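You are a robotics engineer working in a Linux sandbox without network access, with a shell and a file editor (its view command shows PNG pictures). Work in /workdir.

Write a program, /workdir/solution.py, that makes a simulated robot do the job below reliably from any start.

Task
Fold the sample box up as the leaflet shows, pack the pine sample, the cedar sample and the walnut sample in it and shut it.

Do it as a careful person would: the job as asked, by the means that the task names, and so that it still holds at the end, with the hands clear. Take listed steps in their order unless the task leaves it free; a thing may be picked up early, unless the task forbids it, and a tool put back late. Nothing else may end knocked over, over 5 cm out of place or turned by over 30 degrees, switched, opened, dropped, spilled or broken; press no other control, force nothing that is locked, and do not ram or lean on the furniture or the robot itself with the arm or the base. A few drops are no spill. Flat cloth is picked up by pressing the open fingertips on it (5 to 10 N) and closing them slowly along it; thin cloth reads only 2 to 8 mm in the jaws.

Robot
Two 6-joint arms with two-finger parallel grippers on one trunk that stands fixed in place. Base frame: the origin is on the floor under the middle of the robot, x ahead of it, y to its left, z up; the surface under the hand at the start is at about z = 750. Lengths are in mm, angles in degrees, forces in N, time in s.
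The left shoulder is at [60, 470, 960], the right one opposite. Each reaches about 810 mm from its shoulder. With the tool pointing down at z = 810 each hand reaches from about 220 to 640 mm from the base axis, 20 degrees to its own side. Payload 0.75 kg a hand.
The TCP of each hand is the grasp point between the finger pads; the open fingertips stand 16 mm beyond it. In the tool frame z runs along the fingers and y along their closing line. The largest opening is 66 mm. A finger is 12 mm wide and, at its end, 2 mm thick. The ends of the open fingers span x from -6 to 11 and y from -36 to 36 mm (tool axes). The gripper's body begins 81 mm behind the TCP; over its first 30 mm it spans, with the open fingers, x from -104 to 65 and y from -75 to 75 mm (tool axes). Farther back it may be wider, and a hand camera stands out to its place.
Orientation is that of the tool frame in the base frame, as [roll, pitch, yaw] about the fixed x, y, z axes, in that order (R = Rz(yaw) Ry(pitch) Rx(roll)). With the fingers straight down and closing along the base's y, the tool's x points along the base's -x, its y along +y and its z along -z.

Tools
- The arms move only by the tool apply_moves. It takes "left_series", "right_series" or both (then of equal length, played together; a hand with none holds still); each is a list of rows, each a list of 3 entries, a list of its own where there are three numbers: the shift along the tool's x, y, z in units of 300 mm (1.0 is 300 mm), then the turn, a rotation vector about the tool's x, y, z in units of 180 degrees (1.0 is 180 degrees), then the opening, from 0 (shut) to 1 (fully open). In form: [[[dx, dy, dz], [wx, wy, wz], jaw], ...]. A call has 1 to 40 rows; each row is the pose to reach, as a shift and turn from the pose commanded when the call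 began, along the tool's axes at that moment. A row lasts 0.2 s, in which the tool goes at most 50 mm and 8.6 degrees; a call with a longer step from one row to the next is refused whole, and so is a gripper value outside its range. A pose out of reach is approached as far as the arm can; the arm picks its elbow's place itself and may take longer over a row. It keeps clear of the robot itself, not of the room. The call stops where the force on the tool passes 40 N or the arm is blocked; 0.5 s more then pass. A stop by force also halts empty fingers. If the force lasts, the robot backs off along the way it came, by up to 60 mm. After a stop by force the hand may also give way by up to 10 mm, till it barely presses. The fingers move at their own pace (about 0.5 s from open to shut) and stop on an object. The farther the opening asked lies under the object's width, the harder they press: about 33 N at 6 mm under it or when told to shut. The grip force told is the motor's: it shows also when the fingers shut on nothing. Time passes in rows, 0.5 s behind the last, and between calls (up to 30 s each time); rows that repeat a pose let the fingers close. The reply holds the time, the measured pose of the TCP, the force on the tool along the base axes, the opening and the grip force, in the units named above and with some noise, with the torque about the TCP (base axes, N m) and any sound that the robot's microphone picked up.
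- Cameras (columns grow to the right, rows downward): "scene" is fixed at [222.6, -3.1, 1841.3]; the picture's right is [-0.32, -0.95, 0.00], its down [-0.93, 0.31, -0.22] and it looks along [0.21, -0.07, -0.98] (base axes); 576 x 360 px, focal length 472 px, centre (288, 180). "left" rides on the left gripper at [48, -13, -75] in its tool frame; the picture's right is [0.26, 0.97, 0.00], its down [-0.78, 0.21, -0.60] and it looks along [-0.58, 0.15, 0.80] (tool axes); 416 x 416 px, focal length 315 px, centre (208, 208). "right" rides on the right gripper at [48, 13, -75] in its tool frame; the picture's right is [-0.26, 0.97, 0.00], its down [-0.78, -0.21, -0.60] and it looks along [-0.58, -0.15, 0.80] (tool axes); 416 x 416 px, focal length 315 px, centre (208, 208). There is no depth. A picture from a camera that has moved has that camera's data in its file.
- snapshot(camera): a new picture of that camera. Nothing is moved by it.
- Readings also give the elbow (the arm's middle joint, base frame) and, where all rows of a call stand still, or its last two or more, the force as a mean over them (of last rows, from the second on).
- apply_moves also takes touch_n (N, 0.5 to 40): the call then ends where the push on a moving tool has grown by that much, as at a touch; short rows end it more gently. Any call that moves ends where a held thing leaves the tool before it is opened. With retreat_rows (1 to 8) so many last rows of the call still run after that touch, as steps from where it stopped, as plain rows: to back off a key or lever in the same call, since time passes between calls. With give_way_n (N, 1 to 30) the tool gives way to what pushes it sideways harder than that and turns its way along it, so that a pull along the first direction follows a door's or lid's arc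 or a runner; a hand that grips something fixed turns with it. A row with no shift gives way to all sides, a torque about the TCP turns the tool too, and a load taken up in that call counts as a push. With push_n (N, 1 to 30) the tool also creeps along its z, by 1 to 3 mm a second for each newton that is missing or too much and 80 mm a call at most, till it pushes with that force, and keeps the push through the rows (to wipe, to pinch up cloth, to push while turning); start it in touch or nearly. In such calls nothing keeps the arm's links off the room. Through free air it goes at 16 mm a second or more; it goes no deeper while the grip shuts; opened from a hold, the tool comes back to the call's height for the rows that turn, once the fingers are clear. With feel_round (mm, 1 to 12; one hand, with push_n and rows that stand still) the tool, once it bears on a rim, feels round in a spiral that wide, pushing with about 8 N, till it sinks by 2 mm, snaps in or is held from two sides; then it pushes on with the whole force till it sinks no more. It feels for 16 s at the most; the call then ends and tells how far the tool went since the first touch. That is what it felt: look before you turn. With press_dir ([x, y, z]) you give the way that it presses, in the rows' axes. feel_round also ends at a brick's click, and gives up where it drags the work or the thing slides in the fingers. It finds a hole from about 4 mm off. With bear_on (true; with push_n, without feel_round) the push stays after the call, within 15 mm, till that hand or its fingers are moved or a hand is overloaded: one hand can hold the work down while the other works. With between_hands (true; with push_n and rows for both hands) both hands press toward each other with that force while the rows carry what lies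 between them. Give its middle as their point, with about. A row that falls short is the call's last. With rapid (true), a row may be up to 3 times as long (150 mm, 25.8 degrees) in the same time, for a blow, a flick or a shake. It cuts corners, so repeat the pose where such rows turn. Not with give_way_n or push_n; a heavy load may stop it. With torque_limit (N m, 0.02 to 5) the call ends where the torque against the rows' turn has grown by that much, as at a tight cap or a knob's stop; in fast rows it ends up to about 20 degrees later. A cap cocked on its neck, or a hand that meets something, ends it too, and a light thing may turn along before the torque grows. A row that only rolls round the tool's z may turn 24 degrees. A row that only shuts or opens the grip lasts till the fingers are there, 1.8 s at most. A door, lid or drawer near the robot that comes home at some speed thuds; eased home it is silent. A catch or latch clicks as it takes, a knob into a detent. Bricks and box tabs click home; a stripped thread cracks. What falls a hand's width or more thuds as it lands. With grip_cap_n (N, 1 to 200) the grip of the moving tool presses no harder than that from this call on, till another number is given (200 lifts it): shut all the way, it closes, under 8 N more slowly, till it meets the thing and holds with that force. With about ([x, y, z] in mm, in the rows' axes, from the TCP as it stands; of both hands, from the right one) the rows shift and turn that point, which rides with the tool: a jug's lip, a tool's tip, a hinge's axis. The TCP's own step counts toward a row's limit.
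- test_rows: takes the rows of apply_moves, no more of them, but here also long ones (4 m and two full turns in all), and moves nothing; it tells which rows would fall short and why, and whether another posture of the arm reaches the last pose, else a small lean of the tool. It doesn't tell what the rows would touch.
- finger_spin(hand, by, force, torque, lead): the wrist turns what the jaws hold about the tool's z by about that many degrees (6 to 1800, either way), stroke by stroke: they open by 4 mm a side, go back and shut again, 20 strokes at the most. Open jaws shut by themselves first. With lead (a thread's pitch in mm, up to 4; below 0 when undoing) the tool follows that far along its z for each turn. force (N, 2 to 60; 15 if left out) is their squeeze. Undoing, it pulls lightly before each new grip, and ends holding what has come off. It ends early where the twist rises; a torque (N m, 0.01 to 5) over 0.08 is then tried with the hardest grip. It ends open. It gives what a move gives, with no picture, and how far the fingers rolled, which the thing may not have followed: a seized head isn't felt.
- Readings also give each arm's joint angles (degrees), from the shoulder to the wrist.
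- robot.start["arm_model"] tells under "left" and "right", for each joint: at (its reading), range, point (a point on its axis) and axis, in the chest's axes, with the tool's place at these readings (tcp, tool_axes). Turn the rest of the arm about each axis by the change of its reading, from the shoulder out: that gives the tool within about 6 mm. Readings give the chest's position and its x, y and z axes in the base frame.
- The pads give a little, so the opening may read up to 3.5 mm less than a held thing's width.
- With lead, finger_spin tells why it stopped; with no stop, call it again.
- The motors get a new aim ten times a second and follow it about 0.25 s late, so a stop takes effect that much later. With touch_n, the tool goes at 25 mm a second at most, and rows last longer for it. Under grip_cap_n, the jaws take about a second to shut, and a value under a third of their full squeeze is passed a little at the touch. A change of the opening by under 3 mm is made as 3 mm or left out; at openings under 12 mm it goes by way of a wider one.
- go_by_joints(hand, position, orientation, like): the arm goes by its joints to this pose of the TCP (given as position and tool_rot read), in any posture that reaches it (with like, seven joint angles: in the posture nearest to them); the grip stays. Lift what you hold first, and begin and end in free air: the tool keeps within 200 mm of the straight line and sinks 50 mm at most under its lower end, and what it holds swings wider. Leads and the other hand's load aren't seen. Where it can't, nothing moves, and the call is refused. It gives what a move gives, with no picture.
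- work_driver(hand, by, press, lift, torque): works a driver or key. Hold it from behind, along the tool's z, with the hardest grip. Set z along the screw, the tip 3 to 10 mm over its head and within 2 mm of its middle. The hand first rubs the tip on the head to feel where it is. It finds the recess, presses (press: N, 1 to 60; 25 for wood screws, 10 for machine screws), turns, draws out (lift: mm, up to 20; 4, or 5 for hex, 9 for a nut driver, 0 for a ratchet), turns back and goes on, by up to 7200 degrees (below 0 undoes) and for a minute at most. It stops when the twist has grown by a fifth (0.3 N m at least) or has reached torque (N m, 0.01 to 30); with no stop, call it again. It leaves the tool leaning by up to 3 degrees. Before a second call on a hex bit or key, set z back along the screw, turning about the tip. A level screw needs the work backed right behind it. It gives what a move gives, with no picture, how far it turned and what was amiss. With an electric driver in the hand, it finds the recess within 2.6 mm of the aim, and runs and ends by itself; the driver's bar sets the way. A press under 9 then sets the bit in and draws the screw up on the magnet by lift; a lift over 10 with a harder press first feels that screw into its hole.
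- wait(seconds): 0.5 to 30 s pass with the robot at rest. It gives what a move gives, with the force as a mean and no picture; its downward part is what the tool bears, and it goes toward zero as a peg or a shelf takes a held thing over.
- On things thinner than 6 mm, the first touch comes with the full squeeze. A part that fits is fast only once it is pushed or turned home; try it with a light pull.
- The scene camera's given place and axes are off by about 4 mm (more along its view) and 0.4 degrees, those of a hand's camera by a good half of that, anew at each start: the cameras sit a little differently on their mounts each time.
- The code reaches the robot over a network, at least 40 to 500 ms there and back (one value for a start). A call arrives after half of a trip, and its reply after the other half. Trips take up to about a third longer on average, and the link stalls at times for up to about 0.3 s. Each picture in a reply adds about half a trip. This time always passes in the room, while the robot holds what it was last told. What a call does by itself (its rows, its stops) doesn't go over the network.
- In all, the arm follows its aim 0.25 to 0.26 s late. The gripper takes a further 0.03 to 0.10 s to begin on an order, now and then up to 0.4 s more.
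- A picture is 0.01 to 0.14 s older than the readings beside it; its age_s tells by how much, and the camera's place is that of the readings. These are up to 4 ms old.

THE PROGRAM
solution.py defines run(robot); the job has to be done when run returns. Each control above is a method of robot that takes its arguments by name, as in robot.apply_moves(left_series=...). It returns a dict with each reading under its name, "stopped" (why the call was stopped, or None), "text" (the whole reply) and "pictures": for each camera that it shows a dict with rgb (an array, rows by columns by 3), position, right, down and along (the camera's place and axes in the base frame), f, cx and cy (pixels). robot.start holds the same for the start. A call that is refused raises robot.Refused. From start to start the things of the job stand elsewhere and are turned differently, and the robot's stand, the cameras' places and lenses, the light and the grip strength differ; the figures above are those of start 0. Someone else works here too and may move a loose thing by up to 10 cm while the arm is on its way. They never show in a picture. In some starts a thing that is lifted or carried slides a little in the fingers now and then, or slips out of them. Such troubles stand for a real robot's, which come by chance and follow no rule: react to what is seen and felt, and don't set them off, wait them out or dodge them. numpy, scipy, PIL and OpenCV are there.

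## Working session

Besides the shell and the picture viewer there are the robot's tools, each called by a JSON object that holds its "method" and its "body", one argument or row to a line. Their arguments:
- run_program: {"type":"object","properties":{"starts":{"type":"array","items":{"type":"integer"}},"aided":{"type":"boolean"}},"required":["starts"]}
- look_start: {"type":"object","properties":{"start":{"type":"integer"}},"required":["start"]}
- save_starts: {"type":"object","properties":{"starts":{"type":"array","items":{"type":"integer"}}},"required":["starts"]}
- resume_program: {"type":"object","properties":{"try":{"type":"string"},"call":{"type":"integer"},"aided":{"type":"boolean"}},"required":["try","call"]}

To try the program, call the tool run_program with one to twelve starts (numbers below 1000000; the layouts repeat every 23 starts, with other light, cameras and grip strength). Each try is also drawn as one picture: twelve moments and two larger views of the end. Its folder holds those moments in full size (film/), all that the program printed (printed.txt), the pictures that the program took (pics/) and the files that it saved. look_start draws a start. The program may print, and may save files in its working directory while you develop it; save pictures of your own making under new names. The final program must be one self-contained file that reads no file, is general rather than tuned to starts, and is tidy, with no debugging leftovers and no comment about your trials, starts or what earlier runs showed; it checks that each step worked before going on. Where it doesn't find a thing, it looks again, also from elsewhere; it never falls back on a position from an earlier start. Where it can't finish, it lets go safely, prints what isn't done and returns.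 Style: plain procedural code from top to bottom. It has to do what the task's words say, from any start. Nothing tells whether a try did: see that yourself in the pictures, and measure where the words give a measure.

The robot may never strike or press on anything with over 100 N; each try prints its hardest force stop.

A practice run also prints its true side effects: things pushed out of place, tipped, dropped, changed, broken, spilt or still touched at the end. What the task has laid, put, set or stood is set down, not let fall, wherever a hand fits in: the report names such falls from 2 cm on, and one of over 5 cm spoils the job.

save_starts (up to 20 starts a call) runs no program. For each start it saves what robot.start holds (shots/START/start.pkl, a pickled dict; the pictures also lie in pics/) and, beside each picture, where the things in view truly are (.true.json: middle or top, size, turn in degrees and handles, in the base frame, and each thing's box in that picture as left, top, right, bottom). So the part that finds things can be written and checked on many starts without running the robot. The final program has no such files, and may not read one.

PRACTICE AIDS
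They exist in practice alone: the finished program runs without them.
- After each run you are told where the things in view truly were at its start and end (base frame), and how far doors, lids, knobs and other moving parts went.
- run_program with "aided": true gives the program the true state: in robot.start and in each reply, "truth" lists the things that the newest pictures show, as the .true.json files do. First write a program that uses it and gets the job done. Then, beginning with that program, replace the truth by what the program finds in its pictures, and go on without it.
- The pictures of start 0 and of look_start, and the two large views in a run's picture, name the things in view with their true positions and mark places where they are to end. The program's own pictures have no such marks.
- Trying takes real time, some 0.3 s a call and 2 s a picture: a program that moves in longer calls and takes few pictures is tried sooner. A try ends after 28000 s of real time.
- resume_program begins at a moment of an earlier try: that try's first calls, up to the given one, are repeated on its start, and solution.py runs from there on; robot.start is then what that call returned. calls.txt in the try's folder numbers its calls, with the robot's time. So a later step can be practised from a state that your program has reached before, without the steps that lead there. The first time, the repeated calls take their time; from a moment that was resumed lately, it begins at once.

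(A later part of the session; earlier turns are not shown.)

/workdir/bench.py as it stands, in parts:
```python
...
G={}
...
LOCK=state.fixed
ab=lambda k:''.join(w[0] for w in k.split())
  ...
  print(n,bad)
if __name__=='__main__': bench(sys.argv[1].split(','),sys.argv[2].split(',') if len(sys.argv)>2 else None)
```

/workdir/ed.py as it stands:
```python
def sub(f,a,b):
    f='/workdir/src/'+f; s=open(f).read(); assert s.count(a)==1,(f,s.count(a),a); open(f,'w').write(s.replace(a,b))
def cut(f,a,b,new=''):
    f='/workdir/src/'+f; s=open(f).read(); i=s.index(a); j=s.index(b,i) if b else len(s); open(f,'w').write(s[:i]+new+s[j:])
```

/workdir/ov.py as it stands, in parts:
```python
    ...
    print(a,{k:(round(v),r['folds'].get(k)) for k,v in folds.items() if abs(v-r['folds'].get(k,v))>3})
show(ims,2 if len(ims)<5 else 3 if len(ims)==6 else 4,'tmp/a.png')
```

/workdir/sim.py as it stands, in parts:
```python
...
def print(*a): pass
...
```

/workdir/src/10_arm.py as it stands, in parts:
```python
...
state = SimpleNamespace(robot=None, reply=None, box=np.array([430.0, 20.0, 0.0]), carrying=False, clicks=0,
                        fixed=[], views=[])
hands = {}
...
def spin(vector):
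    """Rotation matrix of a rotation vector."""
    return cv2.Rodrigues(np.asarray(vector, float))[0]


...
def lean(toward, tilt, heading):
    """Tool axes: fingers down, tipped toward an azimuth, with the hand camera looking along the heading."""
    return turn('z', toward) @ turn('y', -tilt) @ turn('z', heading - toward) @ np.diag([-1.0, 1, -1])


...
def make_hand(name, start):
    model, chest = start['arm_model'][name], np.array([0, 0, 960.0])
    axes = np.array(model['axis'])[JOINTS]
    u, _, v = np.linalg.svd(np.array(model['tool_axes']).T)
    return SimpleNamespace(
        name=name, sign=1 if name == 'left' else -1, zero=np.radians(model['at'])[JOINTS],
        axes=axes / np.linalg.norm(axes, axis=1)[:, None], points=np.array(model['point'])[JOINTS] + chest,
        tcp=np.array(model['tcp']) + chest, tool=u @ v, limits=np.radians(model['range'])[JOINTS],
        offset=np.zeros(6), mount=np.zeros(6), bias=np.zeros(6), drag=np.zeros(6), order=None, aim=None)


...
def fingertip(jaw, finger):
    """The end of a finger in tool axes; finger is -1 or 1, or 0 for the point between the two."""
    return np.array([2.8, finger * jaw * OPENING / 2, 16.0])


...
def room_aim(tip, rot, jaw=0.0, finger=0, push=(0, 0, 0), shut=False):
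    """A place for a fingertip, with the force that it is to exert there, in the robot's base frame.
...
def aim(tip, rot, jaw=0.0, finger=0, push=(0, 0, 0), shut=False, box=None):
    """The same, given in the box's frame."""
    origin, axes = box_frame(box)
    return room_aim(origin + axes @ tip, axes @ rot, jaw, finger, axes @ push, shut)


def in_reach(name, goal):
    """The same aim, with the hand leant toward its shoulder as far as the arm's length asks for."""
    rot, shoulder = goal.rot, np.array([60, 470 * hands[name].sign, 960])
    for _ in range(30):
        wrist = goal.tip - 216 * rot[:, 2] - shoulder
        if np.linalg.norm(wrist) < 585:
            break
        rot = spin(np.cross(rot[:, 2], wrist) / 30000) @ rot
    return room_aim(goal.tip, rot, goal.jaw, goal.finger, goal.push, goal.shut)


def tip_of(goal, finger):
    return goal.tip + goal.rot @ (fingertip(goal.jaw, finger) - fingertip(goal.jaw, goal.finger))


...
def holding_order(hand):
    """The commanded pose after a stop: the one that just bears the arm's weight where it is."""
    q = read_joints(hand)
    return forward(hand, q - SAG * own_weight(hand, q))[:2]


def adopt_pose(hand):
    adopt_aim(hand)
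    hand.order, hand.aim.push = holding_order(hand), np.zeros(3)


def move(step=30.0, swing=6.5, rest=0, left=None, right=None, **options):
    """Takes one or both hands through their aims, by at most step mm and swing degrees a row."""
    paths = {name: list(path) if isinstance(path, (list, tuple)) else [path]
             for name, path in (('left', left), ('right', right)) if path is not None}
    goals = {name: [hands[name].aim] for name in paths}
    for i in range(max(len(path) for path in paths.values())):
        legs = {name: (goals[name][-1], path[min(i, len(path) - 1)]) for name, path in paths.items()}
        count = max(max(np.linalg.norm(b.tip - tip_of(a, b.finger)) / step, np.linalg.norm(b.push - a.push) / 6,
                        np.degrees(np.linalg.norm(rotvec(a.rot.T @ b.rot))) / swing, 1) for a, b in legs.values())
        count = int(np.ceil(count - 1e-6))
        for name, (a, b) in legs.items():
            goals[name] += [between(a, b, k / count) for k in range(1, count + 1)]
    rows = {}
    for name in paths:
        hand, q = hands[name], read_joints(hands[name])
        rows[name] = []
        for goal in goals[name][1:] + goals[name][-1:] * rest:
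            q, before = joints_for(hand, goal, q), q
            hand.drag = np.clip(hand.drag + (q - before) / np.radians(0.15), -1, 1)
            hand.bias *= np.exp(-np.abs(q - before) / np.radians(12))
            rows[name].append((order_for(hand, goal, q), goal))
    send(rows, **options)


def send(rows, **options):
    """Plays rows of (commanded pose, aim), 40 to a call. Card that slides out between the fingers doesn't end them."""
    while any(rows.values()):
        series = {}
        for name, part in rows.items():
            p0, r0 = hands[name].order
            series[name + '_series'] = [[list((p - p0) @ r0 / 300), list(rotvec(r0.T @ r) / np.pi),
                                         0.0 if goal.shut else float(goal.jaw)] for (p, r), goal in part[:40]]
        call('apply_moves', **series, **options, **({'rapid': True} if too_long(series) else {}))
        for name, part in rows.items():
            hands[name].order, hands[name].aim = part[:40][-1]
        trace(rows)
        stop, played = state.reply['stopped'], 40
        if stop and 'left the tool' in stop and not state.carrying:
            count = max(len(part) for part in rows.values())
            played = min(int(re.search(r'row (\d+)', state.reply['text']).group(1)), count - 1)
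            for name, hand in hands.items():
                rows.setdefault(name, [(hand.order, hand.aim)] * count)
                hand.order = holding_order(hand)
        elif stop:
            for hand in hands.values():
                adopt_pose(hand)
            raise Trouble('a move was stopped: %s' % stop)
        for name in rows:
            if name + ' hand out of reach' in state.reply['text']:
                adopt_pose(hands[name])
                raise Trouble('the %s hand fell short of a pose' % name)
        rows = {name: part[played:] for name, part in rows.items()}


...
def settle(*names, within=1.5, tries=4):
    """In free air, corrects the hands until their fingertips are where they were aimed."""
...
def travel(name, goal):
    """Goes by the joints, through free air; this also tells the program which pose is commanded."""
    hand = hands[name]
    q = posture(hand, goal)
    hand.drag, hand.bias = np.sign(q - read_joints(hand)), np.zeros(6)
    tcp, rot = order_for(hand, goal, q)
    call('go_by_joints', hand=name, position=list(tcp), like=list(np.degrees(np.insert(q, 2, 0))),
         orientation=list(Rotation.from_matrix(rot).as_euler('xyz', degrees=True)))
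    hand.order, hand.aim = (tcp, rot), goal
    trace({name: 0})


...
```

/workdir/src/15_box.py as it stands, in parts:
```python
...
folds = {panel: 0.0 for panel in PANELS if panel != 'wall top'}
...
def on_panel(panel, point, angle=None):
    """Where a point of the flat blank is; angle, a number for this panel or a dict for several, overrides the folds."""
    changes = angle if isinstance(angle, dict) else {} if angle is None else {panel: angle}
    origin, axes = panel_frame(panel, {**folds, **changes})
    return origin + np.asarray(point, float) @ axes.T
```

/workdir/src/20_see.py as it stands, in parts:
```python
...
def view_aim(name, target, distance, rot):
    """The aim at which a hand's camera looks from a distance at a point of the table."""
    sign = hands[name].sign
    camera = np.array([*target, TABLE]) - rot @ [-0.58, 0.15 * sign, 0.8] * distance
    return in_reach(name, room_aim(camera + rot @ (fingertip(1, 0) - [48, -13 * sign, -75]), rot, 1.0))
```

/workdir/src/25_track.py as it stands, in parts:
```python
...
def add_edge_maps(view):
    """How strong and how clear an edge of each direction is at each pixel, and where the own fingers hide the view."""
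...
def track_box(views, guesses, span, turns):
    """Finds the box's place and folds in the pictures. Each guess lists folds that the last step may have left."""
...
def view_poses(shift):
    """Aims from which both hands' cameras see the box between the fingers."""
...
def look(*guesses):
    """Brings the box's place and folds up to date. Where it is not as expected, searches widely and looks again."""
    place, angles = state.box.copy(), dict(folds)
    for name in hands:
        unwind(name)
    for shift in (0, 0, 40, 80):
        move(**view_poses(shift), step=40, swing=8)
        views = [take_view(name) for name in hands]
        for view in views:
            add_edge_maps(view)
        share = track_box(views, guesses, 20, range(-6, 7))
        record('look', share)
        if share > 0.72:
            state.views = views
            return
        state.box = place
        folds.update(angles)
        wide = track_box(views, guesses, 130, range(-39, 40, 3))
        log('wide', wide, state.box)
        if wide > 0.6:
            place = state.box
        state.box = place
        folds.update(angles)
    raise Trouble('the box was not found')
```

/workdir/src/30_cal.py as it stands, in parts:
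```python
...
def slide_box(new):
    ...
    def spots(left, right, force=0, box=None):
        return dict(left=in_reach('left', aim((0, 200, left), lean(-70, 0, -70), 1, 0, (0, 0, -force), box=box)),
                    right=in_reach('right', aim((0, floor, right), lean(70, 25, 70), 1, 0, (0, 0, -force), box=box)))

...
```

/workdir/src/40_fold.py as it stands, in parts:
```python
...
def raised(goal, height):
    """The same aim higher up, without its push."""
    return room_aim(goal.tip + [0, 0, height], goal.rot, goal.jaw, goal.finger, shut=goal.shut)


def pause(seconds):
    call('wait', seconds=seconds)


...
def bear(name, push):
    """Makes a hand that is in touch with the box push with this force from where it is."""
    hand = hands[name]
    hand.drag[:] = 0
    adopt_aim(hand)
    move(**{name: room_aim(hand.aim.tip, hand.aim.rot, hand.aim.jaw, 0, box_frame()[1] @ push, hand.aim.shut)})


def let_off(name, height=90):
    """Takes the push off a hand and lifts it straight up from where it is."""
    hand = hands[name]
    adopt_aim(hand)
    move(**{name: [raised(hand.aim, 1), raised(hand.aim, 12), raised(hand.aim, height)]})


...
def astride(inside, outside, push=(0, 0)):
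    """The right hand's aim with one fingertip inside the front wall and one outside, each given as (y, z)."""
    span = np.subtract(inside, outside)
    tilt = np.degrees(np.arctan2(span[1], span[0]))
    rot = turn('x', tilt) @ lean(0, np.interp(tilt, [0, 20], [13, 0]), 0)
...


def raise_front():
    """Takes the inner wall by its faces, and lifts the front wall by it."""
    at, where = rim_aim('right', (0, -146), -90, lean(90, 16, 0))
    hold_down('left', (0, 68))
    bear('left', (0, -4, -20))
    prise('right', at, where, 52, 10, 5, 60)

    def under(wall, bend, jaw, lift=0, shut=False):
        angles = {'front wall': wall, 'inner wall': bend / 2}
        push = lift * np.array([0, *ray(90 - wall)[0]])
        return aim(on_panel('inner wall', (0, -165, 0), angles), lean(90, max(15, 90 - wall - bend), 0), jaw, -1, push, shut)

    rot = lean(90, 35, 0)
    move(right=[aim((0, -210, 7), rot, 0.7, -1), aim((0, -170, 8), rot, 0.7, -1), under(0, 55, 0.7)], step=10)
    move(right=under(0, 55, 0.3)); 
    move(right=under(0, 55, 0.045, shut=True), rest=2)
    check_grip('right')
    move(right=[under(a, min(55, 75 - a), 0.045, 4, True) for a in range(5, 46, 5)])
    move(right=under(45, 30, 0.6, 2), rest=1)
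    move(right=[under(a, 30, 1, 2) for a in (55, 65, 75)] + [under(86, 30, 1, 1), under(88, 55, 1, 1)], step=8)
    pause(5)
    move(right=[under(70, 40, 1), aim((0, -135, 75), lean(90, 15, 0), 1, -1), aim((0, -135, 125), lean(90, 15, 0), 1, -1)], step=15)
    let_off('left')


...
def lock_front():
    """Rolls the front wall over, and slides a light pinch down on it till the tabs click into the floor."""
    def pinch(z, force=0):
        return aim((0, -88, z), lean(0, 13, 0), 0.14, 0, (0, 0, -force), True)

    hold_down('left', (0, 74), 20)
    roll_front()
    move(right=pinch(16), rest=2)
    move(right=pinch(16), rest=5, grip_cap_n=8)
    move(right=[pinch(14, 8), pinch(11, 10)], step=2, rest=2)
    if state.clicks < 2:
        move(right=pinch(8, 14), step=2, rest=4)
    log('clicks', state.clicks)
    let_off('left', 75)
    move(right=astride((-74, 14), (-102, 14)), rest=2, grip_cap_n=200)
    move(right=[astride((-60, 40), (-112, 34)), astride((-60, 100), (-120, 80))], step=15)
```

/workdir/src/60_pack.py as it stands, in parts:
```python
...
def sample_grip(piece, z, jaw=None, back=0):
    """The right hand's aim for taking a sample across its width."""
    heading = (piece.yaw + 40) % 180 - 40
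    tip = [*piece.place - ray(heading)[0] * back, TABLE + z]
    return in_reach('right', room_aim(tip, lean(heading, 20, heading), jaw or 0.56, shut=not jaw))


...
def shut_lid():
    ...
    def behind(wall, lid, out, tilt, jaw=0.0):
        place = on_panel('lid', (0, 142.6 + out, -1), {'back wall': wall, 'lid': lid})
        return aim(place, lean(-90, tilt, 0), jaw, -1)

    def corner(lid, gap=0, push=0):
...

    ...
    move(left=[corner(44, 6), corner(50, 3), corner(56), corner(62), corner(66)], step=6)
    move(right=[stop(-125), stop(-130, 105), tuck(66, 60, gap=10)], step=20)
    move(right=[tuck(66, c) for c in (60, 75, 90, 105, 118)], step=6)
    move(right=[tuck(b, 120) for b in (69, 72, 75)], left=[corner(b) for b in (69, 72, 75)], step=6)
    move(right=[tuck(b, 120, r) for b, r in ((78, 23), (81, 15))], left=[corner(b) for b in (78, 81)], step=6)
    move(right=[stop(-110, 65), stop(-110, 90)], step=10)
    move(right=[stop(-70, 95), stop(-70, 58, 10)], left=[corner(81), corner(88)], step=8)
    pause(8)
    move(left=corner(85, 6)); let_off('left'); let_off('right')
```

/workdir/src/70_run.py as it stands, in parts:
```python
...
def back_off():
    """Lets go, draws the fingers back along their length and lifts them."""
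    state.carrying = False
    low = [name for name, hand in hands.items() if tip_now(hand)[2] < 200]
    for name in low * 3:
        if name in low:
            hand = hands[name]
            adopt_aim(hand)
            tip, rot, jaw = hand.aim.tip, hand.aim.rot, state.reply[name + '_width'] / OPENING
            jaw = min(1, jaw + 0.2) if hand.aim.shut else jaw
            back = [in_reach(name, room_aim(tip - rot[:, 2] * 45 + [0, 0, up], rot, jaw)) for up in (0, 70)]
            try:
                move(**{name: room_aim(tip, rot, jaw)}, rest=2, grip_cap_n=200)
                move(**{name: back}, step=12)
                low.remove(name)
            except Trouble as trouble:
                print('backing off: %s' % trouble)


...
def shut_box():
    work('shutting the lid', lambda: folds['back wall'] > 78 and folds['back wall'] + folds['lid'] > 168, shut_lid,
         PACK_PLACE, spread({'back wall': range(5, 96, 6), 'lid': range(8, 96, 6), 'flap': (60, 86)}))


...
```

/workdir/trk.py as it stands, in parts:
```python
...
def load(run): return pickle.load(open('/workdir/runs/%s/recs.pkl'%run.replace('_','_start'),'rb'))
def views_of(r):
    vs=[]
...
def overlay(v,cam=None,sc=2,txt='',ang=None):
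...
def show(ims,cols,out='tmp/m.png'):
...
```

```bash
cd /workdir; python3 - <<'E'
from ed import *
cut('10_arm.py','def in_reach','def tip_of','''def in_reach(hand, goal):
    """The same aim, with the hand leant toward its shoulder as far as the arm's length asks for."""
    rot = goal.rot
    for _ in range(60):
        wrist = goal.tip - rot @ (fingertip(goal.jaw, goal.finger) + [0, 0, 200]) - hand.points[1]
        if np.linalg.norm(wrist) < min(596, 591 + wrist[2] / 4):
            break
        rot = spin(np.cross(rot[:, 2], wrist) / 60000) @ rot
    return room_aim(goal.tip, rot, goal.jaw, goal.finger, goal.push, goal.shut)


''')
sub('10_arm.py',"paths = {name: list(path) if isinstance(path, (list, tuple)) else [path]\n","paths = {name: [in_reach(hands[name], goal) for goal in (path if isinstance(path, list) else [path])]\n")
sub('20_see.py',"in_reach(name, room_aim(camera + rot @ (fingertip(1, 0) - [48, -13 * sign, -75]), rot, 1.0))","room_aim(camera + rot @ (fingertip(1, 0) - [48, -13 * sign, -75]), rot, 1.0)")
sub('30_cal.py',"in_reach('left', aim((0, 200, left), lean(-70, 0, -70), 1, 0, (0, 0, -force), box=box))","aim((0, 200, left), lean(-70, 0, -70), 1, push=(0, 0, -force), box=box)")
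sub('30_cal.py',"in_reach('right', aim((0, floor, right), lean(70, 25, 70), 1, 0, (0, 0, -force), box=box))","aim((0, floor, right), lean(70, 25, 70), 1, push=(0, 0, -force), box=box)")
sub('60_pack.py',"in_reach('right', room_aim(tip, lean(heading, 20, heading), jaw or 0.56, shut=not jaw))","room_aim(tip, lean(heading, 20, heading), jaw or 0.56, shut=not jaw)")
sub('70_run.py',"in_reach(name, room_aim(tip - rot[:, 2] * 45 + [0, 0, up], rot, jaw))","room_aim(tip - rot[:, 2] * 45 + [0, 0, up], rot, jaw)")
sub('25_track.py','''        move(**view_poses(shift), step=40, swing=8)
''','''        move(**view_poses(shift), step=40, swing=8)
        for name, hand in hands.items():
            if not hand.in_step:
                travel(name, hand.aim)
''')
sub('10_arm.py',"drag=np.zeros(6), order=None, aim=None)","drag=np.zeros(6), order=None, aim=None,\n        in_step=False)")
sub('10_arm.py',"    hand.order, hand.aim.push = holding_order(hand), np.zeros(3)","    hand.order, hand.aim.push, hand.in_step = holding_order(hand), np.zeros(3), False")
sub('10_arm.py',"    hand.order, hand.aim = (tcp, rot), goal","    hand.order, hand.aim, hand.in_step = (tcp, rot), goal, True")
sub('10_arm.py',"                hand.order = holding_order(hand)\n","                hand.order, hand.in_step = holding_order(hand), False\n")
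sub('40_fold.py','''    move(right=[astride((-60, 40), (-112, 34)), astride((-60, 100), (-120, 80))], step=15)
''','''    move(right=[astride((-60, 40), (-112, 34)), astride((-60, 100), (-120, 80))], step=15)
    if state.clicks > 1:
        top = aim((0, -86, 54), lean(90, 15, 90), 1, push=(0, 0, -4))
        move(right=[raised(top, 40), raised(top, 12)], swing=8)
        settle('right')
        move(right=top, step=4)
        bear('right', (0, 0, -18))
        pause(3)
        let_off('right', 50)
''')
sub('60_pack.py',"    move(left=corner(85, 6)); let_off('left'); let_off('right')\n","    move(left=corner(85, 6))\n    let_off('left')\n    let_off('right')\n    folds.update({'back wall': 88.0, 'lid': 92.0, 'flap': 86.0})\n")
sub('40_fold.py',"move(right=under(0, 55, 0.3)); \n","move(right=under(0, 55, 0.3))\n")
E
for a in "10 12 4" ; do echo $a; python3 tmp/t7.py $a 2>&1 | grep -v ^look | sed -E 's/ j4 [0-9]+ j6 [0-9]+ plat [0-9]+ xmax [0-9]+//g' | cut -c1-150; done
cat > tmp/b3.py <<'E'
exec(open('bench.py').read().replace("if __name__","if 0 and __name__"))
ims=[]
for run in ('071_9','073_202','074_200','074_201','074_203','074_204'):
    R=[r for r in load(run) if r['tag']=='look']; p,r=R[-2:]
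    state.box=p['est'][0].copy(); folds.update(p['est'][1]); folds.update({'back wall': 88.0, 'lid': 92.0, 'flap': 86.0}); state.fixed=LOCK
    vs=views_of(r)[-2:]
    for v in vs: add_edge_maps(v)
    s=track_box(vs,G['shutting the lid'],20,range(-6,7))
    print(run,round(s,2),state.box-r['box']-r['anchor'] if r['box'] is not None else '',{ab(k):round(v) for k,v in folds.items() if k not in LOCK},on_panel('lid',(0,316,1.5)))
    if run in('074_203','074_204'): ims+=[overlay(v,sc=2)[100:700,150:700] for v in vs]
show(ims,4,'tmp/a.png')
E
python3 tmp/b3.py
```

```text
10 12 4
side: l[reach 573 j5 49..92 zbody 41 card 39] r[reach 586 j5 35..98 zbody 33 card 32] hands 30 arms 89 rows 115
side: l[reach 478 j5 15..91 zbody 53 card 56] r[reach 591 j5 45..100 zbody 33 card 25] hands 15 arms 60 rows 118 [ 20.   3. 153.] [-47. -25.  42.] [ 4
ear: l[reach 502 j5 20..97 zbody 84 card 47] r[reach 595 j5 35..106 zbody 78 card 53] hands 20 arms 95 rows 104
ear: l[reach 508 j5 35..97 zbody 64 card 36] r[reach 595 j5 53..106 zbody 47 card 16] hands 49 arms 161 rows 70
ear: l[reach 502 j5 23..97 zbody 85 card 56] r[reach 595 j5 28..106 zbody 72 card 45] hands 21 arms 79 rows 104
ear: l[reach 502 j5 46..97 zbody 60 card 39] r[reach 595 j5 47..106 zbody 44 card 20] hands 29 arms 138 rows 72
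front: l[reach 502 j5 33..97 zbody 53 card 44] r[reach 595 j5 40..106 zbody 53 card 73] hands 25 arms 121 rows 137
slide: l[reach 502 j5 40..97 zbody 78 card 51] r[reach 595 j5 45..106 zbody 47 card 2] hands 64 arms 149 rows 32
071_9 0.79 [-1.1  0.3 -0.3] {'fbe': 77, 'nbe': 76, 'bw': 92, 'l': 94, 'f': 67, 'fw': 94, 'nw': 90} [ -0.  -82.7  33.6]
073_202 0.83 [ 0.9  4.8 -0.1] {'fbe': 75, 'nbe': 86, 'bw': 83, 'l': 92, 'f': 55, 'fw': 77, 'nw': 82} [ -0.  -74.7  67.4]
074_200 0.82 [ 1.2  1.9 -0.1] {'fbe': 85, 'nbe': 85, 'bw': 86, 'l': 89, 'f': 45, 'fw': 78, 'nw': 83} [ -0.  -78.2  66.9]
074_201 0.86 [-0.2  2.8  0.2] {'fbe': 88, 'nbe': 90, 'bw': 91, 'l': 88, 'f': 69, 'fw': 66, 'nw': 79} [ -0.  -82.7  54.7]
074_203 0.86 [1.1 3.6 0.2] {'fbe': 83, 'nbe': 84, 'bw': 83, 'l': 92, 'f': 72, 'fw': 76, 'nw': 78} [ -0.  -74.9  67. ]
074_204 0.89 [-0.2  3.1 -1. ] {'fbe': 88, 'nbe': 89, 'bw': 91, 'l': 88, 'f': 69, 'fw': 70, 'nw': 96} [ -0.  -82.6  55. ]
```

View /workdir/tmp/a.png

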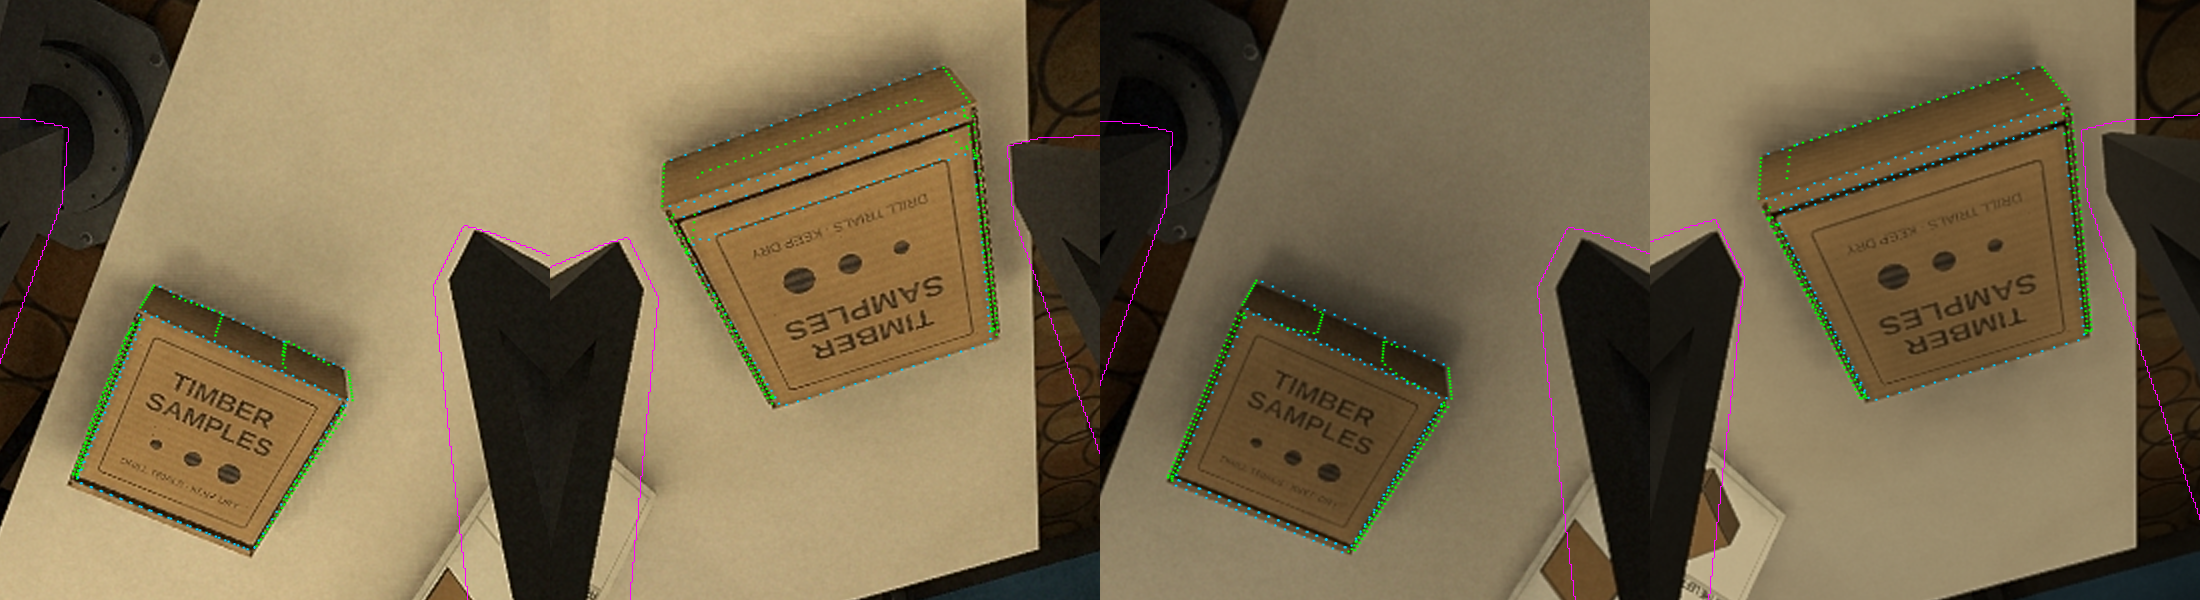

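```bash
cd /workdir && wc -l src/*.py && cat mk.py body.py
```

```text
  315 src/10_arm.py
   46 src/15_box.py
  160 src/20_see.py
  305 src/25_track.py
   97 src/30_cal.py
  234 src/40_fold.py
  109 src/50_lid.py
   67 src/55_find.py
  110 src/60_pack.py
  120 src/70_run.py
  124 src/dev.py
 1687 total
import sys,glob
s=''.join(open(f).read() for f in sorted(glob.glob('src/[0-9]*.py')))+open('src/dev.py').read()
s+='SAVED=%r\n'%(open(sys.argv[1],'rb').read() if len(sys.argv)>1 else None)+open('body.py').read()
open('solution.py','w').write(s);compile(s,'solution.py','exec')
def job():
    run_all(state.robot)
```

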